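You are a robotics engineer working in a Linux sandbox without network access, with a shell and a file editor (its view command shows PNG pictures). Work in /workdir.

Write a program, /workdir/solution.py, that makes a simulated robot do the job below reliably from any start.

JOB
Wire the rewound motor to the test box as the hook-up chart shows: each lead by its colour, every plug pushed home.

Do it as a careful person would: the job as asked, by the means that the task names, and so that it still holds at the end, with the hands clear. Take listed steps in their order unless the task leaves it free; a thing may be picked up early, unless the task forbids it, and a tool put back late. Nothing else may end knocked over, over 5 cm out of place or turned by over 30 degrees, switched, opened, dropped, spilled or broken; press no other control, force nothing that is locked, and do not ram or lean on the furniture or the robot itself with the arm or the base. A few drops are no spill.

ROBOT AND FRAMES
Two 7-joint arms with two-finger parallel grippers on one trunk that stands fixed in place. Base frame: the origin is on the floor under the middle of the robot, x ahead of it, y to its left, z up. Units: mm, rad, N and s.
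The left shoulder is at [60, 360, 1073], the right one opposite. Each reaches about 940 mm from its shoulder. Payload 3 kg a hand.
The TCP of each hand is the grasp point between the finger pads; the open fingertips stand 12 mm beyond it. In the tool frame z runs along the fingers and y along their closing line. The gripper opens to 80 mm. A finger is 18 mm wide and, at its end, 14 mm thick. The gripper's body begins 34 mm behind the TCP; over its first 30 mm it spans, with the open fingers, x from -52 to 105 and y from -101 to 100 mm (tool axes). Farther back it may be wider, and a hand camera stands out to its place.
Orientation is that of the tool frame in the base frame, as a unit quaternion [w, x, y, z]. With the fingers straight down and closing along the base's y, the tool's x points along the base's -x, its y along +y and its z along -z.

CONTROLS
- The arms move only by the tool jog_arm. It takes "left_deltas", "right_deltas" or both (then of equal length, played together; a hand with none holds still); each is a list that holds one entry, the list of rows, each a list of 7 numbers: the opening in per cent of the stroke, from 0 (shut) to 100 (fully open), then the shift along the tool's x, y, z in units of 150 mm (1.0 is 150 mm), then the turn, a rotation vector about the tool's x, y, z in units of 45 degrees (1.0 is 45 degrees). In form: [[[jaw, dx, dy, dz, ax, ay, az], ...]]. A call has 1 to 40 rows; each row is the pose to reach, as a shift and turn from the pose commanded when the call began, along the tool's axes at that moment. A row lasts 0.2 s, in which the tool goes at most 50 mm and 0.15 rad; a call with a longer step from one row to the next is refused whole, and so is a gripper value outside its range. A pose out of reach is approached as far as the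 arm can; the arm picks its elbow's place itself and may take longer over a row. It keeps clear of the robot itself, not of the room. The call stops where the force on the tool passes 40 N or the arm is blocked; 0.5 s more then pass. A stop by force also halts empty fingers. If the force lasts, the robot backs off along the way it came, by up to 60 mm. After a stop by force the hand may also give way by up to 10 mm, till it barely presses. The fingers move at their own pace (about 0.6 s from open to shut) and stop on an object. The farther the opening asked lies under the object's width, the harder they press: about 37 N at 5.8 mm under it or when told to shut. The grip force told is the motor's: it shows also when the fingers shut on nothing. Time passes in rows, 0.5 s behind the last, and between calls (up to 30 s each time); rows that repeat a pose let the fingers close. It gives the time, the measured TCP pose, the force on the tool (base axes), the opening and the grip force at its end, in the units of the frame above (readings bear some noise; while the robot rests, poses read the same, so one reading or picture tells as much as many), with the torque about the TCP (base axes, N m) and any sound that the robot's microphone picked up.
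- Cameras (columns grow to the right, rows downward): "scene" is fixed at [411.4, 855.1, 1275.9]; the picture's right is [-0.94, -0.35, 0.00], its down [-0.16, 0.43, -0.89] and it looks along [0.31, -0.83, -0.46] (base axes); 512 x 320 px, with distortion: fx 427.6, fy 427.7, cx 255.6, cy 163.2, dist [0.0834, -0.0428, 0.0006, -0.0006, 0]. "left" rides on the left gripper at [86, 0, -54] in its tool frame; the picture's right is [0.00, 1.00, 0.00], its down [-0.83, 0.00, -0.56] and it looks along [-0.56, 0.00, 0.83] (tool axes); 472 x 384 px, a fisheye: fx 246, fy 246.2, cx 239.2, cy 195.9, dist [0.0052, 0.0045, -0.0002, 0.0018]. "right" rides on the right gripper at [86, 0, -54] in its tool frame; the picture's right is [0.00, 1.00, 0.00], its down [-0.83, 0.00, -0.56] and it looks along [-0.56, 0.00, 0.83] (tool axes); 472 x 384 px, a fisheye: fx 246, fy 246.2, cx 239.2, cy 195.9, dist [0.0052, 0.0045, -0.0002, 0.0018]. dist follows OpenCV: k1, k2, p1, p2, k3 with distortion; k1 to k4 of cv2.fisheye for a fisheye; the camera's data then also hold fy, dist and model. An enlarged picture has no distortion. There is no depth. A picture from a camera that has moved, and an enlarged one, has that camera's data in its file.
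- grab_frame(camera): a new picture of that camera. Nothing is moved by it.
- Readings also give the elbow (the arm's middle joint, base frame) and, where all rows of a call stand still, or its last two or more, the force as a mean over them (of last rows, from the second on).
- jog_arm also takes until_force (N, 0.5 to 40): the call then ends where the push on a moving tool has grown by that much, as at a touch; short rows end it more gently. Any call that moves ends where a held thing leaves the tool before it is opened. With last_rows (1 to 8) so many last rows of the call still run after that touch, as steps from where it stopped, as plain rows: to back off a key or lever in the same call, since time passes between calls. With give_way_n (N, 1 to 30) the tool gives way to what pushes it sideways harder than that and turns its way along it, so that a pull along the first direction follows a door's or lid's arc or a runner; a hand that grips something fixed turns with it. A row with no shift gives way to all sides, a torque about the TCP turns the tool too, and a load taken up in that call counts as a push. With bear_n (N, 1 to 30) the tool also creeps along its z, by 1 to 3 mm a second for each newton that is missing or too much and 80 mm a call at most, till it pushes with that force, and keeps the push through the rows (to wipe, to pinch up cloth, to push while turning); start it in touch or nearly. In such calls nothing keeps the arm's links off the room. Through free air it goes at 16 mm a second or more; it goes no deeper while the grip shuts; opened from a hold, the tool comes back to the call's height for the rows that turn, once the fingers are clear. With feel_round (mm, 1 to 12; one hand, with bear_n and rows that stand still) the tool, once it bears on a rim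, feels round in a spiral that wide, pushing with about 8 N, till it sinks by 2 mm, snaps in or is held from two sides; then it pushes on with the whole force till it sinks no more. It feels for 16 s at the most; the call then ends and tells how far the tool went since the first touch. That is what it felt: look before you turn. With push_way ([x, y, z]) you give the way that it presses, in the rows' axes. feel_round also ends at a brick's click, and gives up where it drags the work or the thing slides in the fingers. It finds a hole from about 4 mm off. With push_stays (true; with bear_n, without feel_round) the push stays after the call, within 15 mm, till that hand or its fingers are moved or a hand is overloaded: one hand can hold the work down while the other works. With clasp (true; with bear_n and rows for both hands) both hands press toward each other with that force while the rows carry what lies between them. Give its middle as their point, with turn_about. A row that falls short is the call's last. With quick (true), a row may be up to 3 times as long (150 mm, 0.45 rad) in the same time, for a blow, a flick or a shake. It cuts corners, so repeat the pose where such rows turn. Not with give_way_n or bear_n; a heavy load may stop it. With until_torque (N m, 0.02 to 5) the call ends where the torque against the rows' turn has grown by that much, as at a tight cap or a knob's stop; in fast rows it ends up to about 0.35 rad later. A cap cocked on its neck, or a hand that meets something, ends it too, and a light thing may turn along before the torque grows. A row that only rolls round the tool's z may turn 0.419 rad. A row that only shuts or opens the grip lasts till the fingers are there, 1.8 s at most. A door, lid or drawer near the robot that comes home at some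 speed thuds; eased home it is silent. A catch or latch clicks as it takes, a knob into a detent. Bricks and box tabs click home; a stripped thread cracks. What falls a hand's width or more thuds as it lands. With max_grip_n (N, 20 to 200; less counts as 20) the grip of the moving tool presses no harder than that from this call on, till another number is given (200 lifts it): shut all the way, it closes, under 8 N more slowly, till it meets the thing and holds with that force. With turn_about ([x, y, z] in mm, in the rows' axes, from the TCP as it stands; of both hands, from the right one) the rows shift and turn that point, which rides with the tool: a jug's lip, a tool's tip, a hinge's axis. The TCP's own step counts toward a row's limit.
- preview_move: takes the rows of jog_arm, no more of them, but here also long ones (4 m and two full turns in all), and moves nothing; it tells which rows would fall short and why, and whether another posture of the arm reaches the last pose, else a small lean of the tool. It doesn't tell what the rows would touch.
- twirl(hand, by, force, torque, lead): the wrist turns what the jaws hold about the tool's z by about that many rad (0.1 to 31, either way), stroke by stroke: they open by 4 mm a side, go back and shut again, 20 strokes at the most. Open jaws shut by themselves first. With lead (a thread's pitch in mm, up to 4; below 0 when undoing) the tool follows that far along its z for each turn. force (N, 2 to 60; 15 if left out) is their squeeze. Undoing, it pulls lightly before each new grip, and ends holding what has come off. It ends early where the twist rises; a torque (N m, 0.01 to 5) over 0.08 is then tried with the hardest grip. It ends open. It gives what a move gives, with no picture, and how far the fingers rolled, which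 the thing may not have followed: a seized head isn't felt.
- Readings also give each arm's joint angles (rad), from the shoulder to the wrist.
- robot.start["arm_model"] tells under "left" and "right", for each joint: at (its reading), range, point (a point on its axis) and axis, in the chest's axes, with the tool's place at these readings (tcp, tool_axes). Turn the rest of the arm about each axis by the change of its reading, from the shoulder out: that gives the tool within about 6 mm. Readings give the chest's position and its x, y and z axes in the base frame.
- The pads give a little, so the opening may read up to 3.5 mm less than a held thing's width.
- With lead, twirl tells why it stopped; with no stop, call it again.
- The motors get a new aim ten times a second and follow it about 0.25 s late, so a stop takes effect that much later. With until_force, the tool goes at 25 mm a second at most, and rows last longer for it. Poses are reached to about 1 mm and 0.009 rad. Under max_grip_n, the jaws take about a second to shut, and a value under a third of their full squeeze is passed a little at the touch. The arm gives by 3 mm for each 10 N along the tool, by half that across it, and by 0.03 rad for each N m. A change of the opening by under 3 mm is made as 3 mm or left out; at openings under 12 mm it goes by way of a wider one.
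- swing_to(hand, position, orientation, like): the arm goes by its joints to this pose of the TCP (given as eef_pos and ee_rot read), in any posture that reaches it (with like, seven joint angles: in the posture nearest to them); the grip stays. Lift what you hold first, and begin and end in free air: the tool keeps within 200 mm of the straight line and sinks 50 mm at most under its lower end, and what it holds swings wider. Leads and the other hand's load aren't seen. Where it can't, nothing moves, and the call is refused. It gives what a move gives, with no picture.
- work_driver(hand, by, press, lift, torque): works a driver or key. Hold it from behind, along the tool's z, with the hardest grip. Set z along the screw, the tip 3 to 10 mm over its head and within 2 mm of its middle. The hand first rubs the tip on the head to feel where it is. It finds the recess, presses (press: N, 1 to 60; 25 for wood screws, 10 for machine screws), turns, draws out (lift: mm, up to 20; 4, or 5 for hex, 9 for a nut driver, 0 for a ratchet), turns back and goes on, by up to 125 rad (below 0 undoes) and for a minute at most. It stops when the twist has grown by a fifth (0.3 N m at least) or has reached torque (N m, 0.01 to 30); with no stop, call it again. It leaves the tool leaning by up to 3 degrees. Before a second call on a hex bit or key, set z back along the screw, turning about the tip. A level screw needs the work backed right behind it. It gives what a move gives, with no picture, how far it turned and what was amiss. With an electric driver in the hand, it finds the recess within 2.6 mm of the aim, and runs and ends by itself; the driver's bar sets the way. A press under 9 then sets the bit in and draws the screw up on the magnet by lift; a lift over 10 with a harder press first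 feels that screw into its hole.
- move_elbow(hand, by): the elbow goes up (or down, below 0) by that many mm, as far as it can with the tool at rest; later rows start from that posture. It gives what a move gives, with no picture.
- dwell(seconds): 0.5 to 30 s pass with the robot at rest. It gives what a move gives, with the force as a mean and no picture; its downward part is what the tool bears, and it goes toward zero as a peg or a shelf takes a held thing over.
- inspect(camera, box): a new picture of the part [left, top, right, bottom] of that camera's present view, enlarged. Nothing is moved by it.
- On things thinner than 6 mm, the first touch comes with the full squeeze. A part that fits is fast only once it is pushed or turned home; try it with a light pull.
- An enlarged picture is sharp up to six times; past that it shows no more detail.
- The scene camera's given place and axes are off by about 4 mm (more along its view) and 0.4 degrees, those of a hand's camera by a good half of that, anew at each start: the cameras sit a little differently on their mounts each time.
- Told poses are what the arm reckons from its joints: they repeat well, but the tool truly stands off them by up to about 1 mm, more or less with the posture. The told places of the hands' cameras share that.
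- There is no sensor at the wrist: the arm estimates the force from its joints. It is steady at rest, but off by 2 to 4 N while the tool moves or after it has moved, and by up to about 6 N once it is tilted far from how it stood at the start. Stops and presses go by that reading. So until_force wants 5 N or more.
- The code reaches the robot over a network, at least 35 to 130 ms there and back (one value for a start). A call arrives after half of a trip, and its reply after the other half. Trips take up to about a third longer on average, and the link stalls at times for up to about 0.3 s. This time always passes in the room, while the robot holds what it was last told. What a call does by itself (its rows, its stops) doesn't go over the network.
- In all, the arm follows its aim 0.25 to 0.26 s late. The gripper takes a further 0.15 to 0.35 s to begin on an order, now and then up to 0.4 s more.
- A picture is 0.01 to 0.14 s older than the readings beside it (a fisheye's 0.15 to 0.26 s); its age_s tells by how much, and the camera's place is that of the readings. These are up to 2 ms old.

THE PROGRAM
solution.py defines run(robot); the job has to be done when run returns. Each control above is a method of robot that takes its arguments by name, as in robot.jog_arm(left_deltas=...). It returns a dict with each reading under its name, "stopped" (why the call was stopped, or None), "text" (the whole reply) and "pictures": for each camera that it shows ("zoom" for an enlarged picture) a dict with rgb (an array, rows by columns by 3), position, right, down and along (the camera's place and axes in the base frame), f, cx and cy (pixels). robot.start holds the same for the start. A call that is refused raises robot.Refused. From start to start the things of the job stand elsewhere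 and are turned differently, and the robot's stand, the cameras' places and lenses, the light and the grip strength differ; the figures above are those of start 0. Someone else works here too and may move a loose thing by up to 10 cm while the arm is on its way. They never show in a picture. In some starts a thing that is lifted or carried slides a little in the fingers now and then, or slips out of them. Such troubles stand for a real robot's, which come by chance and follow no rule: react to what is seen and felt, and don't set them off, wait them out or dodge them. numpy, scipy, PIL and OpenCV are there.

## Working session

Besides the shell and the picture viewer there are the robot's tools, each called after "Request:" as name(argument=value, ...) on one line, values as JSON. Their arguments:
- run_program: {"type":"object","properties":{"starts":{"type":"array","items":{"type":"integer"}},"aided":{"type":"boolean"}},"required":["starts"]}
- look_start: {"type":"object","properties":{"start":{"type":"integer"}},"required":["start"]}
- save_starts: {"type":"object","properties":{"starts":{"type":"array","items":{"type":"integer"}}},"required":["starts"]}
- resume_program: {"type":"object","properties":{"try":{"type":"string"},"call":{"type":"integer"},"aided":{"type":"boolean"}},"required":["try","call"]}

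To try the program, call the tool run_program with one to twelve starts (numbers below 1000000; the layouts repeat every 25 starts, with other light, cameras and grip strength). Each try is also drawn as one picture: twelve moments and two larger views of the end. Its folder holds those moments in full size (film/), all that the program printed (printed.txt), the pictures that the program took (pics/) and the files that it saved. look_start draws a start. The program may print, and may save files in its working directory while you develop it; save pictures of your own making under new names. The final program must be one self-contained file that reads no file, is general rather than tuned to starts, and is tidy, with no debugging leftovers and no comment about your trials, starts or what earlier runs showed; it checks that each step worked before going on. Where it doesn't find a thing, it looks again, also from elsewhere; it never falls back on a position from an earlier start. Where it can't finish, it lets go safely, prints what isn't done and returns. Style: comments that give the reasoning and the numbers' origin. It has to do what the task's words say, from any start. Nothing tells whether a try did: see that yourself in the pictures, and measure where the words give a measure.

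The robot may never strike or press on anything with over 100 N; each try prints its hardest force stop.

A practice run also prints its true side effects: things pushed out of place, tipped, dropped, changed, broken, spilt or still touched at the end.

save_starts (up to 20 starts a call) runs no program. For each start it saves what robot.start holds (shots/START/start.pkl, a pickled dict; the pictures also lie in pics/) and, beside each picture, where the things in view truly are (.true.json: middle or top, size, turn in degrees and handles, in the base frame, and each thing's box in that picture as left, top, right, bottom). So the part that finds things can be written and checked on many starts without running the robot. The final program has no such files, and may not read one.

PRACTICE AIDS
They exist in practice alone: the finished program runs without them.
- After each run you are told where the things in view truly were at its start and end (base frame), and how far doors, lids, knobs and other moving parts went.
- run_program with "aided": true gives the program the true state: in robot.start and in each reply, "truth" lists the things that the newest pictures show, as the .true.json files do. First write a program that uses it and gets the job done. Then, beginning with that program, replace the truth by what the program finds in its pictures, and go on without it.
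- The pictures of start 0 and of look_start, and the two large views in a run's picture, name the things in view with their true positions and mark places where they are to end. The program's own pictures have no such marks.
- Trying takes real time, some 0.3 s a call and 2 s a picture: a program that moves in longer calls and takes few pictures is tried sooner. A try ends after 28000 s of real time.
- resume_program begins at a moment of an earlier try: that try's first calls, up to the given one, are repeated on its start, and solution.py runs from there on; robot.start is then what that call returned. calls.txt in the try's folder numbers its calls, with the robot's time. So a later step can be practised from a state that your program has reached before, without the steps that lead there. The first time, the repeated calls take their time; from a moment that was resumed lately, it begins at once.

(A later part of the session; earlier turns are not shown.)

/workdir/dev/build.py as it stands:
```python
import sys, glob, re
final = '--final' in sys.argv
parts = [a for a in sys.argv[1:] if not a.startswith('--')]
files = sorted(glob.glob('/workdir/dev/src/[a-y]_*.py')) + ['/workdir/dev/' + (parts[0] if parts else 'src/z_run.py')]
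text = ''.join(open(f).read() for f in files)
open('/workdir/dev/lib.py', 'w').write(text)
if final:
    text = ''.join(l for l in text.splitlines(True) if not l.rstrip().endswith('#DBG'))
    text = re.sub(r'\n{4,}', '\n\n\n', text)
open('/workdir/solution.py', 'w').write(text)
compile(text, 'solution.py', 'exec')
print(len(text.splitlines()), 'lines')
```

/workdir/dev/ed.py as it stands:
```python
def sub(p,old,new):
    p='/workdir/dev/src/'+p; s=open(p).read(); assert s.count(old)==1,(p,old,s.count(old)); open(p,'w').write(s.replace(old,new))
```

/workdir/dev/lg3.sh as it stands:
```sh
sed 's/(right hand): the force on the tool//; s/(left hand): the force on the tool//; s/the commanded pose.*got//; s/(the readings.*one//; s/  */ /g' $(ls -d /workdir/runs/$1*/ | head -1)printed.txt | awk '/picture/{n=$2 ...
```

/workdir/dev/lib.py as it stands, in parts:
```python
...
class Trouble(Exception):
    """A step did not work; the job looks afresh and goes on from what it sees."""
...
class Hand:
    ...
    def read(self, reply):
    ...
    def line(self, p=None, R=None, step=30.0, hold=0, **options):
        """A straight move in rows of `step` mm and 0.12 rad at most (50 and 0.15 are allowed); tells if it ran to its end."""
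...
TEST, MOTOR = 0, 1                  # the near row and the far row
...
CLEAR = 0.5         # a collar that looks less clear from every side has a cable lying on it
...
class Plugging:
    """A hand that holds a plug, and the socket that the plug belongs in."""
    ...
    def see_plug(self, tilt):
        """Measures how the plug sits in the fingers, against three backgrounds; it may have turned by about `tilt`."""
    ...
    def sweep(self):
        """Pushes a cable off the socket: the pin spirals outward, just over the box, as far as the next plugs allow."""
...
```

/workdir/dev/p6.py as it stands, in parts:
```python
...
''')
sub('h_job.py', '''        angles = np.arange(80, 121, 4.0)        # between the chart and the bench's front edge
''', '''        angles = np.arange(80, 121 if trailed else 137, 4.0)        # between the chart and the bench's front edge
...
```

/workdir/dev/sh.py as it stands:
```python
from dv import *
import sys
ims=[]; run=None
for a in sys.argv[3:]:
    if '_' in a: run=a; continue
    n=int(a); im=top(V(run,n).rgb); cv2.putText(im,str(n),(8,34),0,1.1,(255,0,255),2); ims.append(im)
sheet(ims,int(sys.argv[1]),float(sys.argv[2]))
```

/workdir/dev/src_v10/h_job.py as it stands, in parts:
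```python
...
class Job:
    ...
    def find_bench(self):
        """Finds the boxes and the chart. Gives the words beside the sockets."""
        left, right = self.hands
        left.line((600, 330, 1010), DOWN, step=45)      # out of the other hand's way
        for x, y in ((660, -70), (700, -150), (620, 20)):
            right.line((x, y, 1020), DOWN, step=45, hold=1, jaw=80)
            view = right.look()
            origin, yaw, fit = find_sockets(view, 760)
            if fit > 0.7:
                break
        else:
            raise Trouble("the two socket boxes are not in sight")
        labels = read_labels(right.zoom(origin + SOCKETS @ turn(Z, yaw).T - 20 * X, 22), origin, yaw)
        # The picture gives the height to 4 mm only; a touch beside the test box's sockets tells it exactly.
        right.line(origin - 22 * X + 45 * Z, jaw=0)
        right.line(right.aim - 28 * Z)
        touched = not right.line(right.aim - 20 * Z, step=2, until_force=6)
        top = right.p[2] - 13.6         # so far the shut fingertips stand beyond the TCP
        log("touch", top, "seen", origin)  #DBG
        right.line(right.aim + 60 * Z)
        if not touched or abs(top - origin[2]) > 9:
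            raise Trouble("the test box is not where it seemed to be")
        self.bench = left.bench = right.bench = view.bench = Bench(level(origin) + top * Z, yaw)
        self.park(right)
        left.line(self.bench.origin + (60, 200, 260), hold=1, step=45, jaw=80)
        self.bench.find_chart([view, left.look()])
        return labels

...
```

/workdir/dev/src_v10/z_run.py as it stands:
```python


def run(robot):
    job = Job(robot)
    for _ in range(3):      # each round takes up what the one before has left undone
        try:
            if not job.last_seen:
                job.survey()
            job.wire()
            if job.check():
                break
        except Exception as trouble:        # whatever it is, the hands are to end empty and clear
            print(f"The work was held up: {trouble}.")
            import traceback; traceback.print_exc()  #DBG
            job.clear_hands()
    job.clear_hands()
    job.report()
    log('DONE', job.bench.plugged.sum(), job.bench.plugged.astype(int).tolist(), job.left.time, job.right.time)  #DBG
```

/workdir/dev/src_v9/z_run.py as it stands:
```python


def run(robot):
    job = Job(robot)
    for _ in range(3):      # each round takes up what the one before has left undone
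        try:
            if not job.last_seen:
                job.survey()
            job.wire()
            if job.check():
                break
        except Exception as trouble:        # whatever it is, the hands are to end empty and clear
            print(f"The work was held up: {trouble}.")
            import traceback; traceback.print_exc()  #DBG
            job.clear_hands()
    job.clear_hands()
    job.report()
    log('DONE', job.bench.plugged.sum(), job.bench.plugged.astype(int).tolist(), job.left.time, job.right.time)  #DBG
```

```bash
cd /workdir/dev && python3 - <<'E'
from ed import sub
sub('h_job.py', """        # The picture gives the height to 4 mm only; a touch beside the test box's sockets tells it exactly.
        right.line(origin - 22 * X + 45 * Z, jaw=0)
        right.line(right.aim - 28 * Z)
        touched = not right.line(right.aim - 20 * Z, step=2, until_force=6)""", """        # The picture gives the height to about 6 mm only; a touch beside the test box's sockets tells it exactly.
        right.line(origin - 22 * X + 45 * Z, jaw=0)
        right.line(right.aim - 21 * Z)
        touched = not right.line(right.aim - 28 * Z, step=2, until_force=6)""")
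E
cat > e30.py <<'E'


exec(open("/dev/null").read()) if False else None
E
cat src/z_run.py | sed 's/^def run(robot):/def run0(robot):/' > e30.py
cat >> e30.py <<'E'


def run(robot):
    global CLEAR
    real, done = Plugging.push_in, set()
    def fake(self):
        if self.row == TEST or self.col in done:
            return real(self)
        done.add(self.col)
        self.see_plug(2.8)
        raise Trouble("FAKE")
    Plugging.push_in = fake
    real_locate = Plugging.locate_hole
    def locate(self, side):
        real_locate(self, side)
        if self.row == TEST or self.col % 2: self.sweep()
    Plugging.locate_hole = locate
    run0(robot)
E
python3 build.py e30.py
```

```text
1855 lines
```

Request:
run_program(starts=[202,208])

```text
start 202: the program ran to its end; ended at 3392 s after 1631 calls; force stops 3, the hardest at 40 N; side effects: none; picture: runs/066_start202/film.png
truly, at the start (base frame, mm): red test lead middle [636.0, 353.0, 723.0]; red plug middle [562.0, 285.0, 726.0], turned -30.0 degrees; red plug middle [599.0, 247.0, 726.0], turned -31.0 degrees; blue test lead middle [582.0, -267.0, 723.0]; blue plug middle [547.0, -167.0, 726.0], turned 177.0 degrees; blue plug middle [591.0, -162.0, 726.0], turned 119.0 degrees; yellow test lead middle [663.0, 367.0, 723.0]; yellow plug middle [651.0, 261.0, 726.0], turned -145.0 degrees; yellow plug middle [695.0, 268.0, 726.0], turned 123.0 degrees; black test lead middle [673.0, -356.0, 723.0]; black plug middle [671.0, -251.0, 726.0], turned 159.0 degrees; black plug middle [714.0, -259.0, 726.0], turned -2.0 degrees; green test lead middle [895.0, 218.0, 722.0]; green plug middle [857.0, 120.0, 726.0], turned -3.0 degrees; green plug middle [900.0, 113.0, 726.0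], turned 165.0 degrees; white test lead middle [774.0, -342.0, 723.0]
truly, at the end (base frame, mm): red test lead middle [736.0, 101.0, 786.0]; red plug middle [762.0, 60.0, 772.0], turned 84.0 degrees; red plug middle [647.0, 100.0, 772.0], turned -126.0 degrees; blue test lead middle [704.0, -35.0, 799.0]; blue plug middle [647.0, 60.0, 772.0], turned 118.0 degrees; blue plug middle [762.0, -100.0, 772.0], turned 27.0 degrees; yellow test lead middle [735.0, 28.0, 796.0]; yellow plug middle [647.0, 20.0, 772.0], turned 49.0 degrees; yellow plug middle [762.0, -20.0, 772.0], turned 154.0 degrees; black test lead middle [735.0, -20.0, 789.0]; black plug middle [647.0, -20.0, 772.0], turned 130.0 degrees; black plug middle [762.0, 20.0, 772.0], turned 28.0 degrees; green test lead middle [713.0, 3.0, 815.0]; green plug middle [762.0, 100.0, 772.0], turned 24.0 degrees; green plug middle [647.0, -60.0, 772.0], turned 133.0 degrees; white test lead middle [673.0, -59.0, 813.0]
650.7 -109.4  802.2] stopped in row 37 (right hand): the force on the tool passed its limit at 40 N (the readings are from after the stop); the commanded pose is now the measured one [-1.3 -0.1 -0.8]
   poke 0.0 0 [ 0.03  0.26 -4.38] [-2.6 -0.3  2.9]
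   steepen 0
   press 14 0 [ -0.02   0.17 -10.45] [-1.1  0.3  9.9] 11.6
   press 18 0 [ -0.51  -0.02 -13.04] [-1.5 -0.3 18.1] 11.6
    heard: snap
   press 20 1 [ -0.51   0.18 -15.24] [-1.6 -0.2 15.5] 11.6
   press 22 2 [ -1.25   0.47 -16.81] [-4.1 -0.5 21.4] 11.6
   DATA right 0 sized [ -2.08   0.31 -18.99] touch [ -1.25   0.47 -16.81] leap 4.78
===== red 0 True
   picture 267 left t 3283.9
   picture 268 left t 3285.5
search red [709.23 234.13 724.5 ] [<red [708.8 234.1 724.5] yaw 88 dip -0 s 0.95>]
   pick left <red [708.8 234.1 724.5] yaw 88 dip -0 s 0.95> <grip -90 skew 30 open 38>
   picture 269 left t 3297.8
   close <red [703.9 234.2 724.5] yaw 88 dip -0 s 0.94>
   picture 270 left t 3300.3
   close <red [703.6 234.2 724.5] yaw 89 dip -0 s 0.94>
   gripped 11.2 z 0.2 [-0.55  1.18  0.88  1.64 -1.12  0.91 -3.43]
   prior [-38.77  -0.     7.7 ] [-1.  0.  0.]
   picture 271 left t 3318.9
   picture 272 left t 3320.5
   picture 273 left t 3322.4
   held [ 5.83 -0.55 -0.73  1.17 -0.01 -0.  ] q 3.65 tip [-44.59   0.56   7.7 ]
   picture 274 left t 3325.4
   socket [-0.25 -2.74 -0.54] clear 0.7
   stopped left [639.   96.1 799.6] stopped in row 15 (left hand): the force on the tool changed by as much as was asked; the commanded pose now lies on the row's line, as far along as the tool got [3.4 0.5 1.5]
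   picture 275 left t 3330.5
   held [-3.01 -0.18  1.11  0.2   0.14 -0.  ] q 2.71 tip [-41.56   0.65   6.52]
   hole touch [0.11 0.   0.25] tip moved [1.25 0.08 3.01] tilt [ 0. -0. -1.] reach 41.1
   sweep
   poke 0.0 0 [ 0.09  0.04 -4.41] [-0.8  2.8  3.1]
   steepen 0
   press 14 0 [  0.06   0.21 -11.87] [-0.3  0.7 11.6] 11.2
   press 18 0 [ -0.06   0.02 -14.24] [-1.8  1.1 14.1] 11.2
    heard: snap
   press 20 1 [ -0.28   0.12 -16.02] [-0.3  0.8 19.5] 11.2
   press 22 2 [ -0.99   0.12 -16.5 ] [-2.9  2.4 20.3] 11.2
   DATA left 0 sized [ -0.89   0.13 -16.24] touch [ -0.99   0.12 -16.5 ] leap 4.15
   picture 276 right t 3385.6
   picture 277 right t 3387.3
check [ 0.05  0.1  -0.08  0.33 -0.04  0.16 -0.27 -0.44 -0.13 -0.55 -0.02 -0.24] [-0.1  -0.14 -0.33  0.16 -0.1   0.08 -0.31 -0.51 -0.08 -0.46 -0.01 -0.17] [0, 0]
All twelve plugs have snapped home.
DONE 12 [[1, 1, 1, 1, 1, 1], [1, 1, 1, 1, 1, 1]] 3388.8 3392.1

start 208: the program ran to its end; ended at 3267 s after 1537 calls; force stops 2, the hardest at 40 N; side effects: none; picture: runs/066_start208/film.png
truly, at the start (base frame, mm): red test lead middle [606.0, 185.0, 722.0]; red plug middle [607.0, 80.0, 726.0], turned 18.0 degrees; red plug middle [650.0, 89.0, 726.0], turned 180.0 degrees; blue test lead middle [632.0, -420.0, 723.0]; blue plug middle [635.0, -315.0, 726.0], turned 156.0 degrees; blue plug middle [677.0, -325.0, 726.0], turned 100.0 degrees; yellow test lead middle [782.0, 229.0, 724.0]; yellow plug middle [709.0, 153.0, 726.0], turned 147.0 degrees; yellow plug middle [746.0, 130.0, 726.0], turned 148.0 degrees; black test lead middle [716.0, -442.0, 723.0]; black plug middle [728.0, -338.0, 726.0], turned 151.0 degrees; black plug middle [769.0, -352.0, 726.0], turned -9.0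 degrees; green test lead middle [858.0, 241.0, 724.0]; green plug middle [854.0, 137.0, 726.0], turned 10.0 degrees; green plug middle [898.0, 143.0, 726.0], turned 10.0 degrees; white test lead middle [876.0, -459.0, 723.0]
truly, at the end (base frame, mm): red test lead middle [787.0, 7.0, 789.0]; red plug middle [697.0, 0.0, 772.0], turned 80.0 degrees; red plug middle [812.0, -40.0, 775.0], turned 154.0 degrees; blue test lead middle [757.0, -133.0, 795.0]; blue plug middle [697.0, -40.0, 772.0], turned 129.0 degrees; blue plug middle [812.0, -200.0, 772.0], turned 45.0 degrees; yellow test lead middle [787.0, -73.0, 794.0]; yellow plug middle [697.0, -80.0, 772.0], turned 81.0 degrees; yellow plug middle [812.0, -120.0, 772.0], turned -168.0 degrees; black test lead middle [786.0, -127.0, 788.0]; black plug middle [697.0, -120.0, 772.0], turned 117.0 degrees; black plug middle [812.0, -80.0, 772.0], turned 26.0 degrees; green test lead middle [769.0, -72.0, 791.0]; green plug middle [812.0, 0.0, 772.0], turned -43.0 degrees; green plug middle [697.0, -160.0, 772.0], turned -74.0 degrees; white test lead middle [758.0, -191.0, 780.0]
ool passed its limit at 40 N (the readings are from after the stop); the commanded pose is now the measured one [-1.5 -2.5  1.4]
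   poke 0.0 0 [ 0.23  0.02 -3.85] [-1.8 -0.1  3.8]
   steepen 0
   press 14 0 [  0.19   0.2  -10.22] [ 0.  -0.5 11.6] 11.3
   press 18 0 [  0.28  -0.09 -11.41] [-0.2 -0.3 16.7] 11.3
   press 20 1 [ -0.04   0.05 -13.59] [-1.9 -2.1 15.2] 11.0
    heard: snap
   press 22 2 [ -0.64   0.15 -16.59] [-2.5 -1.1 19. ] 11.0
   press 24 3 [ -1.14   0.15 -19.19] [-5.  -2.2 19.6] 11.0
   DATA right 0 sized [ -1.72   0.19 -20.61] touch [ -1.14   0.15 -19.19] leap 5.19
===== red 0 True
   picture 274 left t 3160.6
   picture 275 left t 3162.4
search red [669.94 173.5  725.  ] [<red [665.  130.9 725. ] yaw -179 dip -0 s 0.87>]
   pick left <red [665.  130.9 725. ] yaw -179 dip -0 s 0.87> <grip -90 skew 0 open 26>
   picture 276 left t 3173.3
   close <red [665.  130.2 725. ] yaw -179 dip -0 s 0.91>
   picture 277 left t 3176.3
   close <red [665.  130.5 725. ] yaw -179 dip -0 s 0.89>
   gripped 11.5 z -0.2 [ 0.36  0.85  0.    1.74 -0.    0.56 -2.76]
   prior [-37.85   0.     7.3 ] [-1. -0.  0.]
   picture 278 left t 3193.3
   picture 279 left t 3195.2
   picture 280 left t 3197.4
   held [-0.02 -0.76  4.72  0.23 -0.09  0.  ] q 3.51 tip [-37.83   0.89   2.45]
   picture 281 left t 3201.1
   socket [4.34 2.56 2.7 ] clear 0.73
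   stopped left [691.5  -4.5 799.1] stopped in row 12 (left hand): the force on the tool changed by as much as was asked; the commanded pose now lies on the row's line, as far along as the tool got [-4.2 -2.1 -0.6]
   picture 282 left t 3206.1
   held [-0.15  0.51 -0.03 -0.01  0.04  0.  ] q 2.3 tip [-37.68   0.36   2.49]
   hole touch [-0.1   0.   -0.27] tip moved [-0.04 -0.53  0.15] tilt [-0. -0. -1.] reach 40.1
   sweep
   poke 0.0 0 [-0.42 -0.5  -4.37] [-3.4 -0.2  2.8]
   steepen 0
   press 14 0 [ -0.43  -0.1  -11.56] [-2.9 -1.2 10.6] 11.3
    heard: snap
   press 18 0 [ -0.39  -0.19 -14.94] [-2.9  0.7 11.6] 11.3
   press 20 1 [ -0.45  -0.09 -15.83] [ 1.1 -0.6 21.8] 11.5
   press 22 2 [ -0.35  -0.09 -16.13] [ 0.5 -0.3 19.8] 11.5
   DATA left 0 sized [ -0.45  -0.09 -16.4 ] touch [ -0.35  -0.09 -16.13] leap 6.87
   picture 283 left t 3258.8
   picture 284 left t 3260.6
check [-0.16 -0.16 -0.12  0.16  0.1   0.13 -0.15 -0.2   0.06 -0.26  0.07 -0.11] [-0.17 -0.19 -0.1   0.04 -0.08  0.13 -0.17 -0.17  0.14 -0.34  0.14 -0.17] [0, 0]
All twelve plugs have snapped home.
DONE 12 [[1, 1, 1, 1, 1, 1], [1, 1, 1, 1, 1, 1]] 3265.7 3266.6
```

```bash
cd /workdir/dev && python3 build.py; for s in 202 208; do echo "== $s"; W=210 ./lg2.sh 066_start$s | cut -c1-210 | grep -v FAKE; done
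```

```text
1837 lines
== 202
frames 12 1.22 | chart [0 2 4 1 3 5] [0 1 2 3 4 5] [1 5 3 2 0 4] 0.91 0.65 0.32 [np.float64(0.99), np.float64(0.98)] | The chart asks for red from test socket 1 to motor socket 2; yellow from test socket 3 to m
[9] black 1 False | s [<[672 -256 724] yaw 80 s 0.83>, <[716 -264 724] yaw 78 s 0.76>] | pick right <black [672 -256 724] yaw 80 s 0.83> <grip 44 skew 0 open 26> | rest <black [707 -204 724] yaw -124 s 1.00> wa
[16] black 1 False | s [<[630 -247 724] yaw 106 s 0.83>] | pick right <black [630 -247 724] yaw 106 s 0.83> <grip 44 skew 0 open 26> | rest <black [692 -199 724] yaw -128 s 1.00> way -108 lean 0.0 | IN right cl
[25] black 0 False | s [<[705 -192 724] yaw -171 s 0.70>] | s [<[706 -190 724] yaw -168 s 0.76>] | ready right (<black [706 -190 724] yaw -168 s 0.76>, <grip -90 skew 0 open 26>) | 
[29] yellow 1 False | s [<[654 264 724] yaw -84 s 0.96>, <[697 272 724] yaw -88 s 0.92>] | pick left <yellow [654 264 724] yaw -84 s 0.96> <grip 44 skew 0 open 26> | rest <yellow [692 193 724] yaw 128 s 1.00> w
[36] yellow 1 False | s [<[734 236 724] yaw -105 s 0.91>] | pick left <yellow [734 236 724] yaw -105 s 0.91> <grip 44 skew 0 open 26> | rest <yellow [802 201 724] yaw 100 s 1.00> way 80 lean 0.0 | sweep | IN le
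[45] yellow 0 False | s [<[816 150 724] yaw 146 s 0.85>, <[847 116 724] yaw 88 s 0.69>] | move to <yellow [555 177 724] yaw 136 s 1.00> | pick left <yellow [816 150 724] yaw 146 s 0.85> <grip -115 skew -30 open
    [49] ! With the yellow lead, something lies under the fingers beside the yellow plug. 
[49] yellow 0 False | s [<[816 149 724] yaw 145 s 0.82>, <[847 116 724] yaw 88 s 0.68>] | move to <yellow [555 177 724] yaw 136 s 1.00> | pick left <yellow [816 149 724] yaw 145 s 0.82> <grip 115 skew -30 open 
    [53] ! With the yellow lead, something lies under the fingers beside the yellow plug. 
[53] yellow 0 False | s [<[816 150 724] yaw 146 s 0.85>, <[847 117 724] yaw 88 s 0.68>] | move to <yellow [555 177 724] yaw 136 s 1.00> | pick left <yellow [816 150 724] yaw 146 s 0.85> <grip -135 skew -30 open
    [57] ! With the yellow lead, something lies under the fingers beside the yellow plug. 
[57] yellow 0 False | s [<[816 150 724] yaw 145 s 0.82>, <[847 116 724] yaw 88 s 0.68>] | 
    [59] ! lay again yellow 
    [59] ! heard: pop rest <yellow [738 203 724] yaw 116 s 1.00> way 96 lean 0.0 | sweep | IN left clear 0.73 misses 0 press 24 err [0.83 -0.13 -16.45] leap 5.7 reach 44.1 | 
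[64] yellow 0 False | s [<[738 201 724] yaw 164 s 0.81>] | ready left (<yellow [738 201 724] yaw 164 s 0.81>, <grip -90 skew 0 open 26>) | 
[66] yellow 0 True | s [<[738 202 724] yaw 164 s 0.81>] | pick left <yellow [738 202 724] yaw 164 s 0.81> <grip -90 skew 0 open 26> | sweep | IN left clear 0.75 misses 0 press 22 err [-0.39 0.29 -18.61] leap 4.
[75] black 0 True | s [<[714 -177 732] yaw -180 s 0.71>] | s [<[714 -177 733] yaw -177 s 0.73>] | s [<[719 -181 724] yaw 171 s 0.73>] | s [<[720 -177 724] yaw 169 s 0.73>] | s [] | pick right <black [720 -177 7
    [92] ! stopped right [653.2 -23.4 804.7] the force on the tool passed its limit at 40 N (the readings are from after the stop); the commanded pose is now the measured one [-1.2 -0.9 -0.9] IN right clear 0.7
[92] red 1 False | s [<[598 236 724] yaw -144 s 0.95>, <[566 280 724] yaw -150 s 0.95>] | pick left <red [598 236 724] yaw -144 s 0.95> <grip 44 skew 0 open 26> | rest <red [699 212 724] yaw 132 s 1.00> way 112
[99] red 1 False | s [<[738 239 724] yaw -71 s 0.94>] | pick left <red [738 239 724] yaw -71 s 0.94> <grip 44 skew 0 open 26> | rest <red [699 212 724] yaw 132 s 1.00> way 112 lean 0.0 | sweep | IN left clear 0
    [108] ! With the red lead, the plug did not snap home. draw out [617.59 236.95 724.5] | 
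[108] red 1 False | s [<[591 241 724] yaw -89 s 0.95>] | pick left <red [591 241 724] yaw -89 s 0.95> <grip 44 skew 0 open 26> | rest <red [733 222 724] yaw 120 s 1.00> way 100 lean 0.0 | sweep | IN left clear 
    [117] ! With the red lead, the plug did not snap home. draw out [767.59 236.95 724.5] | 
[117] red 1 False | s [<[776 226 724] yaw -46 s 0.86>] | pick left <red [776 226 724] yaw -46 s 0.86> <grip 44 skew 0 open 26> | rest <red [733 222 724] yaw 120 s 1.00> way 100 lean 0.0 | sweep | sweep | IN lef
[133] red 0 False | s [<[709 234 724] yaw 87 s 0.95>] | ready left (<red [709 234 724] yaw 87 s 0.95>, <grip -90 skew 30 open 38>) | 
[135] white 1 False | s [<[779 -242 724] yaw 76 s 0.95>, <[822 -253 724] yaw 76 s 0.93>] | pick right <white [779 -242 724] yaw 76 s 0.95> <grip 44 skew 0 open 26> | rest <white [699 -218 724] yaw -132 s 1.00> 
[142] white 1 False | s [<[695 -250 724] yaw 108 s 0.95>] | pick right <white [695 -250 724] yaw 108 s 0.95> <grip 44 skew 0 open 26> | rest <white [756 -230 724] yaw -112 s 1.00> way -92 lean 0.0 | IN right cl
    [154] ! With the white lead, the plug did not snap home. draw out [662.59 -243.05 724.5] | 
[154] white 1 False | s [<[687 -247 724] yaw 121 s 0.95>] | pick right <white [687 -247 724] yaw 121 s 0.95> <grip 44 skew 0 open 26> | rest <white [699 -218 724] yaw -132 s 1.00> way -112 lean 0.0 | IN right c
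[166] white 0 False | s [<[708 -273 724] yaw -170 s 0.95>] | ready right (<white [708 -273 724] yaw -170 s 0.95>, <grip -90 skew 0 open 26>) | 
[168] green 1 False | s [<[861 122 724] yaw -98 s 0.89>, <[904 115 724] yaw -96 s 0.83>] | s [<[911 137 720] yaw 90 s 0.76>, <[869 153 720] yaw 90 s 0.74>, <[877 261 720] yaw 60 s 0.73>, <[863 121 720] yaw 90 s
    [174] ! With the green lead, no posture reaches the place. 
[174] green 1 False | s [<[903 114 724] yaw -100 s 0.82>] | s [<[879 258 720] yaw 130 s 0.81>, <[915 188 720] yaw 70 s 0.66>, <[911 128 720] yaw 90 s 0.64>, <[899 282 720] yaw 0 s 0.60>, <[897 234 720] yaw 130 
    [180] ! With the green lead, no posture reaches the place. 
[180] green 1 False | s [<[913 179 724] yaw -124 s 0.87>, <[895 207 724] yaw 176 s 0.85>] | move to <green [797 287 724] yaw -90 s 1.00> | pick left <green [895 207 724] yaw 176 s 0.85> <grip -135 skew -30 open
[184] green 1 False | s [<[803 278 724] yaw -86 s 0.91>, <[775 310 724] yaw -49 s 0.78>] | pick left <green [803 278 724] yaw -86 s 0.91> <grip 44 skew 0 open 26> | rest <green [757 246 724] yaw 112 s 1.00> way
[191] green 1 False | s [<[665 254 724] yaw -75 s 0.95>] | pick left <green [665 254 724] yaw -75 s 0.95> <grip 44 skew 0 open 26> | rest <green [767 246 724] yaw 108 s 1.00> way 88 lean 0.0 | IN left clear 0.5
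[200] green 0 False | s [<[821 287 724] yaw 132 s 0.89>] | ready left (<green [821 287 724] yaw 132 s 0.89>, <grip -90 skew 15 open 31>) | 
[202] blue 1 False | s [<[549 -173 724] yaw 98 s 0.90>, <[594 -167 724] yaw 101 s 0.88>] | pick right <blue [549 -173 724] yaw 98 s 0.90> <grip 44 skew 0 open 26> | rest <blue [747 -252 724] yaw -116 s 1.00> wa
[209] blue 1 False | s [<[578 -243 724] yaw 105 s 0.92>] | pick right <blue [578 -243 724] yaw 105 s 0.92> <grip 44 skew 0 open 26> | rest <blue [687 -232 724] yaw -140 s 1.00> way -120 lean 0.0 | sweep | IN ri
[218] blue 0 False | s [<[701 -286 724] yaw -158 s 0.91>] | move to <blue [627 -276 724] yaw -128 s 1.00> | pick right <blue [701 -286 724] yaw -158 s 0.91> <grip 65 skew 15 open 31> | 
    [222] ! With the blue lead, something lies under the fingers beside the blue plug. 
[222] blue 0 False | s [<[702 -285 724] yaw -158 s 0.93>] | move to <blue [614 -292 724] yaw -128 s 1.00> | pick right <blue [702 -285 724] yaw -158 s 0.93> <grip -65 skew 15 open 31> | 
    [226] ! With the blue lead, something lies under the fingers beside the blue plug. 
[226] blue 0 False | s [<[701 -285 724] yaw -158 s 0.94>] | move to <blue [627 -276 724] yaw -128 s 1.00> | pick right <blue [701 -285 724] yaw -158 s 0.94> <grip -65 skew 0 open 26> | 
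    [230] ! With the blue lead, something lies under the fingers beside the blue plug. 
[230] blue 0 False | s [<[701 -285 724] yaw -158 s 0.95>] | 
    [232] ! lay again blue 
    [232] ! heard: pop rest <blue [747 -252 724] yaw -116 s 1.00> way -96 lean 0.0 | sweep | IN right clear 0.68 misses 0 press 20 err [1.1 -0.04 -16.16] leap 7.15 reach 44.3 | 
[237] blue 0 False | s [<[733 -318 724] yaw -139 s 0.89>] | ready right (<blue [733 -318 724] yaw -139 s 0.89>, <grip -90 skew 0 open 26>) | 
[239] blue 0 True | s [<[733 -317 724] yaw -139 s 0.88>] | pick right <blue [733 -317 724] yaw -139 s 0.88> <grip -90 skew 0 open 26> | sweep | 
    [248] ! stopped right [652.2 53.3 799.8] the force on the tool passed its limit at 40 N (the readings are from after the stop); the commanded pose is now the measured one [0.2 -2.2 -0.8] IN right clear 0.75
[248] green 0 True | s [<[821 288 724] yaw 132 s 0.93>] | pick left <green [821 288 724] yaw 132 s 0.93> <grip -90 skew 15 open 31> | sweep | IN left clear 0.69 misses 0 press 24 err [-1.22 0.04 -17.52] leap 4.
[257] white 0 True | s [<[714 -263 724] yaw -173 s 0.95>] | pick right <white [714 -263 724] yaw -173 s 0.95> <grip -90 skew 0 open 26> | sweep | 
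    [266] ! stopped right [650.7 -109.4 802.2] the force on the tool passed its limit at 40 N (the readings are from after the stop); the commanded pose is now the measured one [-1.3 -0.1 -0.8] IN right clear 0
[266] red 0 True | s [<[708 234 724] yaw 88 s 0.95>] | pick left <red [708 234 724] yaw 88 s 0.95> <grip -90 skew 30 open 38> | sweep | IN left clear 0.7 misses 0 press 22 err [-0.99 0.12 -16.5] leap 4.15 reach
    [277] ! check [0.05 0.1 -0.08 0.33 -0.04 0.16 -0.27 -0.44 -0.13 -0.55 -0.02 -0.24] [-0.1 -0.14 -0.33 0.16 -0.1 0.08 -0.31 -0.51 -0.08 -0.46 -0.01 -0.17] [0, 0] All twelve plugs have snapped home. | 
    [277] ! DONE 12 [[1, 1, 1, 1, 1, 1], [1, 1, 1, 1, 1, 1]] 3388.8 3392.1 
== 208
frames 13 2.11 | chart [0 2 4 1 3 5] [0 1 2 3 4 5] [1 5 3 2 0 4] 0.83 0.68 0.28 [np.float64(0.99), np.float64(0.98)] | The chart asks for red from test socket 1 to motor socket 2; yellow from test socket 3 to m
[9] black 1 False | s [<[727 -337 725] yaw 72 s 0.85>, <[769 -352 725] yaw 69 s 0.76>] | pick right <black [727 -337 725] yaw 72 s 0.85> <grip 44 skew 0 open 26> | rest <black [757 -299 725] yaw -124 s 1.00> wa
[16] black 1 False | s [<[703 -330 725] yaw 103 s 0.84>] | pick right <black [703 -330 725] yaw 103 s 0.84> <grip 44 skew 0 open 26> | rest <black [742 -295 725] yaw -128 s 1.00> way -108 lean 0.0 | IN right cl
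[25] black 0 False | s [<[757 -292 725] yaw -165 s 0.67>] | s [<[755 -293 734] yaw -162 s 0.70>] | s [<[759 -299 725] yaw -173 s 0.70>] | s [] | s [] | ready right (<black [759 -299 725] yaw -173 s 0.70>, <grip
[35] yellow 1 False | s [<[712 157 725] yaw -122 s 0.88>, <[749 134 725] yaw -121 s 0.84>] | move to <yellow [693 -98 765] yaw -80 s 1.00> | pick left <yellow [712 157 725] yaw -122 s 0.88> <grip -90 skew 0 ope
[39] yellow 1 False | s [<[696 -92 765] yaw -92 s 0.93>, <[761 50 725] yaw -150 s 0.71>] | pick right <yellow [696 -92 765] yaw -92 s 0.93> <grip 44 skew 0 open 26> | rest <yellow [757 102 725] yaw 124 s 1.00> 
[46] yellow 1 False | s [<[719 -332 725] yaw 58 s 0.89>] | pick right <yellow [719 -332 725] yaw 58 s 0.89> <grip 44 skew 0 open 26> | rest <yellow [698 78 725] yaw 140 s 1.00> way 120 lean 0.0 | sweep | IN rig
[56] yellow 0 False | s [<[713 80 735] yaw 179 s 0.79>] | ready left (<yellow [713 80 735] yaw 179 s 0.79>, <grip -90 skew 0 open 26>) | 
[58] yellow 0 True | s [<[713 80 738] yaw 179 s 0.81>] | pick left <yellow [713 80 738] yaw 179 s 0.81> <grip -90 skew 0 open 26> | sweep | IN left clear 0.7 misses 0 press 20 err [1.01 -0.28 -16.64] leap 6.45 
[67] black 0 True | s [<[757 -286 725] yaw -168 s 0.69>] | s [<[754 -286 733] yaw -166 s 0.70>] | s [<[758 -292 725] yaw -178 s 0.71>] | s [] | s [] | pick right <black [758 -292 725] yaw -178 s 0.71> <grip -90
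    [84] ! stopped right [701.5 -129.3 801.7] the force on the tool passed its limit at 40 N (the readings are from after the stop); the commanded pose is now the measured one [-2.1 -0.9 1.3] IN right clear 0.6
[84] red 1 False | s [<[607 83 725] yaw -78 s 0.96>, <[650 92 725] yaw -77 s 0.94>] | pick left <red [607 83 725] yaw -78 s 0.96> <grip 44 skew 0 open 26> | rest <red [739 112 725] yaw 136 s 1.00> way 116 lean 
[91] red 1 False | s [<[664 141 725] yaw -102 s 0.96>] | pick left <red [664 141 725] yaw -102 s 0.96> <grip 44 skew 0 open 26> | rest <red [772 124 725] yaw 124 s 1.00> way 104 lean 0.0 | sweep | IN left clear
[103] red 0 False | s [<[770 176 734] yaw 161 s 0.89>] | move to <red [667 176 725] yaw 124 s 1.00> | pick left <red [770 176 734] yaw 161 s 0.89> <grip -90 skew 0 open 26> | 
[107] red 0 False | s [<[669 173 725] yaw 152 s 0.93>] | ready left (<red [669 173 725] yaw 152 s 0.93>, <grip -90 skew 0 open 26>) | 
[109] white 1 False | s [<[821 -371 725] yaw 110 s 0.95>, <[863 -356 725] yaw 109 s 0.93>] | pick right <white [821 -371 725] yaw 110 s 0.95> <grip 44 skew -30 open 38> | rest <white [749 -314 725] yaw -132 s 1
[116] white 1 False | s [<[769 -332 725] yaw 103 s 0.93>] | pick right <white [769 -332 725] yaw 103 s 0.93> <grip 44 skew 0 open 26> | 
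    [120] ! swing refused it found no way there; nothing moved [734.69 -424.1 1110.75] [-0.24 0.49 0.05 1.29 0.36 1.5 0.53] [-0.23 0.98 0.13 0.43 0.69 1.99 1.38] 
    [120] ! swing refused it found no way there; nothing moved [720.81 -506.71 1054.] [-0.21 0.41 -0.01 1.55 0. 1.18 -0.22] [-0.23 0.98 0.13 0.43 0.69 1.99 1.38] 
    [120] ! With the white lead, the right hand did not get there. draw out [727.71 -338.02 725.] | 
[120] white 1 False | s [<[734 -338 725] yaw 122 s 0.94>] | pick right <white [734 -338 725] yaw 122 s 0.94> <grip 44 skew 0 open 26> | rest <white [749 -314 725] yaw -132 s 1.00> way -112 lean 0.0 | sweep | IN
    [132] ! With the white lead, the plug did not snap home. draw out [667.71 -338.02 725.] | 
[132] white 1 False | s [<[678 -335 725] yaw 74 s 0.80>] | move to <white [757 -378 725] yaw -90 s 1.00> | pick right <white [678 -335 725] yaw 74 s 0.80> <grip 45 skew 15 open 31> | 
    [136] ! With the white lead, the fingers did not close on the white lead alone. 
[136] white 1 False | s [<[676 -336 725] yaw 81 s 0.82>] | move to <white [757 -378 725] yaw -90 s 1.00> | pick right <white [676 -336 725] yaw 81 s 0.82> <grip 45 skew 0 open 26> | 
    [140] ! With the white lead, the fingers did not close on the white lead alone. 
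[140] white 1 False | s [<[671 -338 725] yaw 80 s 0.82>] | move to <white [757 -378 725] yaw -90 s 1.00> | pick right <white [671 -338 725] yaw 80 s 0.82> <grip -65 skew 0 open 26> | 
    [144] ! With the white lead, something lies under the fingers beside the white plug. 
[144] white 1 False | s [<[671 -337 725] yaw 79 s 0.81>] | s [<[729 -463 721] yaw 110 s 0.93>, <[691 -407 721] yaw 130 s 0.92>, <[713 -435 721] yaw 130 s 0.90>, <[669 -347 721] yaw 80 s 0.87>, <[699 -551 721] y
    [150] ! With the white lead, no posture reaches the place. 
[150] green 1 False | s [<[765 81 725] yaw -92 s 0.93>, <[789 94 725] yaw -55 s 0.92>] | pick left <green [765 81 725] yaw -92 s 0.93> <grip 44 skew -15 open 31> | 
    [154] ! With the green lead, something lies under the fingers beside the green plug. 
[154] green 1 False | s [<[767 85 725] yaw -89 s 0.92>, <[788 98 725] yaw -54 s 0.92>] | move to <green [787 162 725] yaw -90 s 1.00> | pick left <green [788 98 725] yaw -54 s 0.92> <grip 45 skew 15 open 31> | 
    [158] ! With the green lead, something lies under the fingers beside the green plug. 
[158] green 1 False | s [<[767 85 725] yaw -88 s 0.93>, <[788 98 725] yaw -54 s 0.92>] | move to <green [787 162 725] yaw -90 s 1.00> | pick left <green [788 98 725] yaw -54 s 0.92> <grip 45 skew 0 open 21> | 
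    [162] ! With the green lead, something lies under the fingers beside the green plug. 
[162] green 1 False | s [<[767 85 725] yaw -89 s 0.91>, <[788 97 725] yaw -55 s 0.91>] | move to <green [787 162 725] yaw -90 s 1.00> | pick left <green [788 97 725] yaw -55 s 0.91> <grip -65 skew 0 open 21> | 
    [166] ! With the green lead, something lies under the fingers beside the green plug. 
[166] green 1 False | s [<[768 85 725] yaw -88 s 0.91>, <[788 97 725] yaw -55 s 0.90>] | s [<[719 210 721] yaw 110 s 0.84>, <[773 182 721] yaw 80 s 0.84>, <[773 216 721] yaw 100 s 0.83>, <[753 152 721] yaw 130 
    [172] ! With the green lead, no posture reaches the place. 
[172] green 1 False | s [] | s [] | 
    [176] ! heard: thud s [<[750 531 725] yaw 128 s 0.94>, <[784 502 725] yaw 41 s 0.84>, <[777 498 742] yaw 41 s 0.76>] | pick left <green [750 531 725] yaw 128 s 0.94> <grip 44 skew -15 open 31> | rest <green
[183] green 1 False | s [<[696 141 725] yaw -52 s 0.93>] | pick left <green [696 141 725] yaw -52 s 0.93> <grip 44 skew -30 open 38> | rest <green [766 144 725] yaw 128 s 1.00> way 108 lean 0.0 | IN left clear 
[192] blue 1 False | s [<[634 -316 725] yaw 77 s 0.94>, <[699 -344 725] yaw 54 s 0.93>] | pick right <blue [634 -316 725] yaw 77 s 0.94> <grip 44 skew 0 open 26> | rest <blue [796 -347 725] yaw -116 s 1.00> way
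[199] blue 1 False | s [<[619 -339 725] yaw 113 s 0.93>] | pick right <blue [619 -339 725] yaw 113 s 0.93> <grip 44 skew 0 open 26> | rest <blue [796 -347 725] yaw -116 s 1.00> way -96 lean 0.0 | sweep | IN rig
[208] blue 0 False | s [<[814 -361 725] yaw -144 s 0.87>] | move to <blue [639 -365 725] yaw -136 s 1.00> | pick right <blue [814 -361 725] yaw -144 s 0.87> <grip 90 skew 0 open 26> | 
[212] blue 0 False | s [<[644 -360 725] yaw -168 s 0.91>] | ready right (<blue [644 -360 725] yaw -168 s 0.91>, <grip -90 skew 0 open 26>) | 
[214] blue 0 True | s [<[644 -360 725] yaw -168 s 0.91>] | pick right <blue [644 -360 725] yaw -168 s 0.91> <grip -90 skew 0 open 26> | sweep | IN right clear 0.61 misses 0 press 22 err [-0.78 0.2 -17.59] leap 
[223] green 0 True | s [<[776 187 725] yaw 153 s 0.85>] | move to <green [690 183 725] yaw 124 s 1.00> | pick left <green [776 187 725] yaw 153 s 0.85> <grip -135 skew 15 open 31> | 
    [227] ! With the green lead, the fingers did not close on the green lead alone. 
[227] green 0 True | s [<[779 188 725] yaw 158 s 0.89>] | move to <green [679 150 725] yaw 132 s 1.00> | pick left <green [779 188 725] yaw 158 s 0.89> <grip -135 skew 0 open 26> | 
[231] green 0 True | s [<[691 144 725] yaw 178 s 0.94>] | move to <green [699 235 725] yaw 116 s 1.00> | pick left <green [691 144 725] yaw 178 s 0.94> <grip -90 skew 0 open 26> | 
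    [235] ! With the green lead, the fingers did not close on the green lead alone. 
[235] green 0 True | s [<[693 146 725] yaw 176 s 0.93>] | move to <green [699 235 725] yaw 116 s 1.00> | pick left <green [693 146 725] yaw 176 s 0.93> <grip -115 skew 0 open 26> | 
    [239] ! With the green lead, the fingers did not close on the green lead alone. 
[239] green 0 True | s [<[695 149 725] yaw 176 s 0.93>] | move to <green [699 235 725] yaw 116 s 1.00> | pick left <green [695 149 725] yaw 176 s 0.93> <grip 90 skew 0 open 26> | 
[243] green 0 True | s [<[715 213 725] yaw 146 s 0.94>] | pick left <green [715 213 725] yaw 146 s 0.94> <grip -90 skew 0 open 26> | sweep | IN left clear 0.65 misses 0 press 24 err [-1.43 -0.1 -18.85] leap 4.2
[252] white 1 True | s [<[717 -362 725] yaw 46 s 0.95>, <[690 -423 725] yaw 24 s 0.89>] | pick right <white [717 -362 725] yaw 46 s 0.95> <grip 44 skew 0 open 26> | rest <white [749 -314 725] yaw -132 s 1.00> w
[264] white 0 True | s [<[736 -338 725] yaw -160 s 0.93>] | pick right <white [736 -338 725] yaw -160 s 0.93> <grip -90 skew 0 open 26> | sweep | 
    [273] ! stopped right [701.6 -207.2 802.2] the force on the tool passed its limit at 40 N (the readings are from after the stop); the commanded pose is now the measured one [-1.5 -2.5 1.4] IN right clear 0.
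[273] red 0 True | s [<[665 130 725] yaw -179 s 0.87>] | pick left <red [665 130 725] yaw -179 s 0.87> <grip -90 skew 0 open 26> | sweep | IN left clear 0.73 misses 0 press 22 err [-0.35 -0.09 -16.13] leap 6.87
    [284] ! check [-0.16 -0.16 -0.12 0.16 0.1 0.13 -0.15 -0.2 0.06 -0.26 0.07 -0.11] [-0.17 -0.19 -0.1 0.04 -0.08 0.13 -0.17 -0.17 0.14 -0.34 0.14 -0.17] [0, 0] All twelve plugs have snapped home. | 
    [284] ! DONE 12 [[1, 1, 1, 1, 1, 1], [1, 1, 1, 1, 1, 1]] 3265.7 3266.6 
```

```bash
cd /workdir/runs && show(){ awk -v a=$2 -v b=$3 '/picture/{n=$2} n>=a && n<=b && !/picture/' $1/printed.txt | sed 's/  */ /g; s/stopped in row.*hand)://; s/the commanded pose.*got//' | cut -c1-${4:-170}; }; show 066_start208 168 176 200; echo; show 066_start208 95 103;  echo; show 066_start202 104 108; echo;  show 066_start202 113 117
```

```text
search green [767.51 85.37 725. ] [<green [768.2 85.4 725. ] yaw -88 dip -0 s 0.91>, <green [788.5 97.9 725. ] yaw -55 dip -0 s 0.90>]
search green [768.15 85.38 725. ] [<green [719.7 210.1 721. ] yaw 110 dip -0 s 0.84>, <green [773.7 182.1 721. ] yaw 80 dip -0 s 0.84>, <green [773.7 216.1 721. ] yaw 100 dip -0 s 0.83>, <green [753.7
 pick left <green [719.7 210.1 721. ] yaw 110 dip -0 s 0.84> <grip 90 skew 0 open 21>
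 close <green [719. 209.9 721. ] yaw 109 dip -0 s 0.91>
 close <green [718.8 209.8 721. ] yaw 107 dip -0 s 0.89>
 gripped 2.2 z -0.2 [ 0.2 0.9 0.03 1.62 -0.04 0.62 -1.01]
 prior [31.21 -0. 11.3 ] [1. 0. 0.]
 draw out [712.71 141.98 725. ]
With the green lead, no posture reaches the place.
===== green 1 False
search green [718.84 209.81 721. ] []
search green [757.71 161.98 719. ] []
 heard: thud

 close <red [663.2 142.1 725. ] yaw -102 dip -0 s 0.99>
 gripped 11.3 z -0.26 [0.12 0.91 0.06 1.66 1. 0.95 0.74]
 prior [21.74 -0. 36.58] [ 0.7 -0. 0.72]
 rest <red [772.4 124.4 725. ] yaw 124 dip -0 s 1.00> way 104.0 lean 0.0
 trailed [-0.14 1.28 -0.71] [ 0.7 1.06 -0.24 1.44 0.12 -0.05 0.21]
 held [-1.49 0.25 2.58 0.15 -0.71 0. ] q 6.59 tip [22.61 -0.17 33.65]
 socket [14.13 5.32 -1.28] clear 0.16
 socket [3.92 1.61 4.64] clear 0.3
 socket [2.75 0.81 3.96] clear 0.39
 socket [3.91 1.3 4.87] clear 0.56
 stopped left [801.8 -42.1 803.2]  the force on the tool changed by as much as was asked;  [-2.6 -0.9 -1.6]
 held [ 0.87 0.06 1.22 -0.11 0.12 0. ] q 5.89 tip [24.04 -0.03 33.48]
 hole touch [-1.97 0.05 -1.6 ] tip moved [ 1.17 -0.16 -0.83] tilt [ 0.03 -0. -1. ] reach 44.2
 sweep
 poke 0.0 0 [ 0.46 0.33 -4.11] [-0.21 -0.92 1.5 ]
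 steepen 9.21
 press 14 0 [ 1.46 -0.37 -10.85] [-1. -1.72 10.9 ] 11.3
 press 18 0 [ 1.75 -0.36 -11.73] [-1.79 -1.57 13. ] 11.3
 heard: snap
 press 20 1 [ 2.15 0.25 -14.32] [-0.29 -2.22 15.5 ] 11.3
 press 22 2 [ 1.83 0.08 -15.19] [-0.3 -1.9 19.6] 11.3
 press 24 3 [ 1.84 0.18 -16.48] [ 0.91 -2.02 20.8 ] 11.3
 press 26 4 [ 2.01 0.36 -18.97] [-1.62 -2.67 22.2 ] 11.5
 DATA left 1 sized [ 0.04 0.4 -20.57] touch [ 2.01 0.36 -18.97] leap 3.47
===== red 0 False

 held [-0.42 1.07 -3.07 0.08 -0.88 0. ] q 6.75 tip [18.71 0.5 38.28]
 socket [-1.07 -3.42 2.59] clear 0.51
 stopped left [751.6 58.2 801.1]  the force on the tool changed by as much as was asked;  [ 1.7 0.7 -0.7]
 held [-0.59 -0.27 0.36 0.12 0.19 0. ] q 5.79 tip [18.62 0.35 37.56]
 hole touch [-0.86 -0.01 -0.41] tip moved [0.41 0.14 0.6 ] tilt [ 0.04 -0. -1. ] reach 42.6
 sweep
 poke 0.0 0 [ 0.24 -0.04 -4.34] [-3.68 1.48 5.1 ]
 steepen 9.05
 press 14 0 [ 0.29 -0.03 -11.43] [-3.83 0.37 10.8 ] 11.6
 press 18 0 [ 0.33 0.33 -13.16] [-5.01 1.66 15.1 ] 11.6
 press 20 1 [ 0.67 0.27 -14.44] [-3.75 1.35 17.6 ] 11.6
 press 22 2 [ 0.46 0.31 -14.51] [-4.23 2.14 19.9 ] 11.6
 press 24 3 [ 0.17 0.36 -15.34] [-4.19 1.41 23.5 ] 11.6
 press 26 4 [ 0.05 0.44 -16.01] [-3.9 1.19 24.5 ] 11.6
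 press 26 5 [ 0.09 0.03 -16.91] [-3.14 1.14 24.5 ] 11.6
 DATA left 1 sized [ -0.77 0.02 -17.32] touch [ 0.09 0.03 -16.91] leap None
 stopped left [765.6 58.3 808.3]  the force on the tool changed by as much as was asked;  [ 0.6 -1.5 0.3]
 press 16 2 [ -0.55 0.87 -14.06] [-2.9 2.6 13. ] 5.5
 press 20 4 [ -0.2 0.89 -15.66] [-3.92 2.78 16.5 ] 5.5
 press 24 4 [ -1.19 1.15 -15.66] [-4.01 2.74 23.9 ] 5.5
 press 27 3 [ -1.35 1.16 -15.76] [-4.67 1.88 27.7 ] 5.5
 press 30 3 [ -1.13 1.13 -15.76] [-4.5 0.78 28.6 ] 5.5
With the red lead, the plug did not snap home.
 press -12 0 [ 0.04 -0.03 -10.16] [ 0.68 -1.67 -4.6 ] 11.8
 press -17 1 [-2.38 1.05 -0.52] [-0.99 1.35 -1. ] 11.8
 press -21 2 [-5.04 1.41 11.78] [-1.45 -0.08 -1.3 ] 11.8
 draw out [617.59 236.95 724.5 ]
===== red 1 False

 held [-0.94 0.49 -3.88 0.12 -0.48 0. ] q 6.55 tip [18.31 0.18 38.78]
 socket [-0.56 -3.38 2.69] clear 0.52
 stopped left [750.8 59.6 801.8]  the force on the tool changed by as much as was asked;  [1.5 0.9 1.2]
 held [-0.06 0.3 -0.19 0.06 0.23 0. ] q 5.31 tip [18.16 0.62 38.85]
 hole touch [-0.82 -0.02 -0.37] tip moved [-0.16 -0.44 0.05] tilt [ 0.04 -0. -1. ] reach 43.3
 sweep
 miss [-0.47 -0.17 -0.61] [-1.94 1.02 7.1 ]
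 poke -1.15 0 [-0.61 -0.28 -4.62] [-1.63 1.34 3. ]
 steepen 9.23
 press 14 0 [ 0.11 0. -11.86] [-2.19 0.52 9.2 ] 11.0
 press 18 0 [ 0.06 0.02 -13.49] [-3.7 0.31 13.4 ] 11.0
 press 20 1 [ -0.26 -0.05 -15.76] [-1.48 -0.62 18.1 ] 11.2
 press 22 2 [ -0.61 0.18 -15.97] [-2.78 -0.22 19.4 ] 11.2
 press 24 3 [ -0.23 0.13 -17.32] [-4.16 -1.12 20.7 ] 11.6
 DATA left 1 sized [ -1.05 0.11 -17.69] touch [ -0.23 0.13 -17.32] leap None
 stopped left [765.3 58.6 808.3]  the force on the tool changed by as much as was asked;  [ 1.5 -0.1 -0.5]
 press 16 2 [ -0.67 1.35 -15.21] [-2.79 0.42 11.7 ] 5.5
 press 20 4 [ -1.02 1.01 -15.51] [-2.53 -0.34 17.9 ] 5.5
 press 24 4 [ -0.96 1.21 -16.01] [-3.35 -0.41 24. ] 5.5
 press 27 3 [ -1.46 1.59 -15.81] [-3.57 -0.38 27.4 ] 5.5
 press 30 3 [ -2.28 1.75 -16.11] [-3.77 0.18 29.2 ] 5.5
With the red lead, the plug did not snap home.
 press -12 0 [-2.01 0.25 -9.22] [ 2.07 -1.09 -6.7 ] 11.6
 press -17 1 [-2.38 0.77 -2.4 ] [-0.5 -0.7 0.4] 11.6
 press -21 2 [-5.64 0.7 11.3 ] [-0.7 0.5 -1.5] 11.6
 draw out [767.59 236.95 724.5 ]
===== red 1 False
```

```bash
cd /workdir/dev && python3 sh.py 4 0.45 066_start208 96 99 100 101 102 103 104 105
```

```text
(no output)
```

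View /workdir/dev/m1.png

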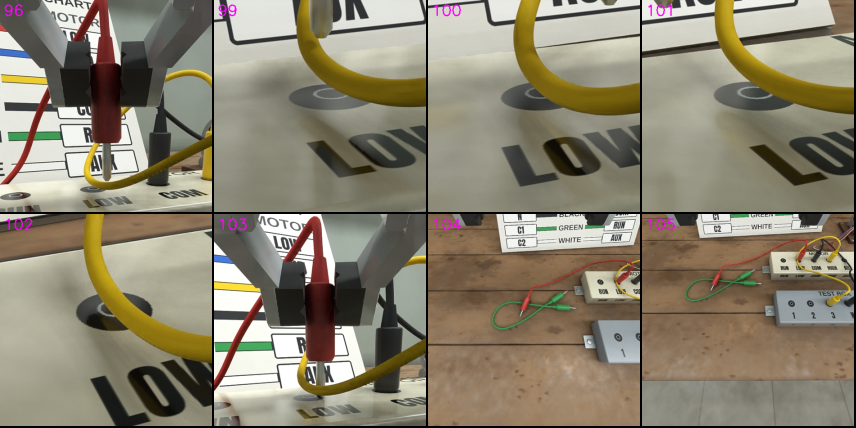

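```bash
cd /workdir/runs && python3 - <<'E'
import glob,re
for d in sorted(glob.glob('05[4-9]_*')+glob.glob('06*_*')):
    try: L=open(d+'/printed.txt').read().splitlines()
    except: continue
    if not any(l.startswith('touch') for l in L): continue
    socks=[];out=[];cur='';n=0
    for l in L:
        l=l.strip()
        if l.startswith('====='): cur=''.join(l.split()[1:3]); socks=[]
        if l.startswith('socket'): socks.append(float(l.split()[-1]))
        if l.startswith('DATA'):
            n+=1
            leap=l.split()[-1]
            try: lp=float(leap)
            except: lp=-1
            if socks[0]<0.45 or lp<4: out.append(f"{cur}:{','.join(map(str,socks))}>{leap}")
            socks=[]
    print(d,n,' '.join(out))
E
```

```text
063_start154 12 
063_start175 12 
063_start177 12 
063_start178 12 
063_start180 12 
063_start181 12 
063_start184 19 red1:0.7>None
063_start185 12 white1:0.64>3.94 white0:0.57>3.9
064_start179 16 
064_start182 12 black0:0.75>3.99 blue1:0.75>3.9
064_start184 16 green0:0.62>None green0:0.41,0.38,0.43,0.38>None
064_start186 11 
064_start209 12 
064_start234 12 white1:0.43,0.52>5.37
065_start176 12 red1:0.2,0.18,0.24,0.55>6.05
065_start179 12 
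065_start186 12 red1:0.18,0.28,0.55>5.93
065_start209 12 
066_start202 17 red1:0.51>None red1:0.52>None white1:0.34,0.45,0.28,0.63>None white1:0.38,0.49,0.29,0.61>3.21
066_start208 13 red1:0.16,0.3,0.39,0.56>3.47 white1:0.36,0.33,0.31,0.47>None white1:0.18,0.31,0.3,0.51>None
```

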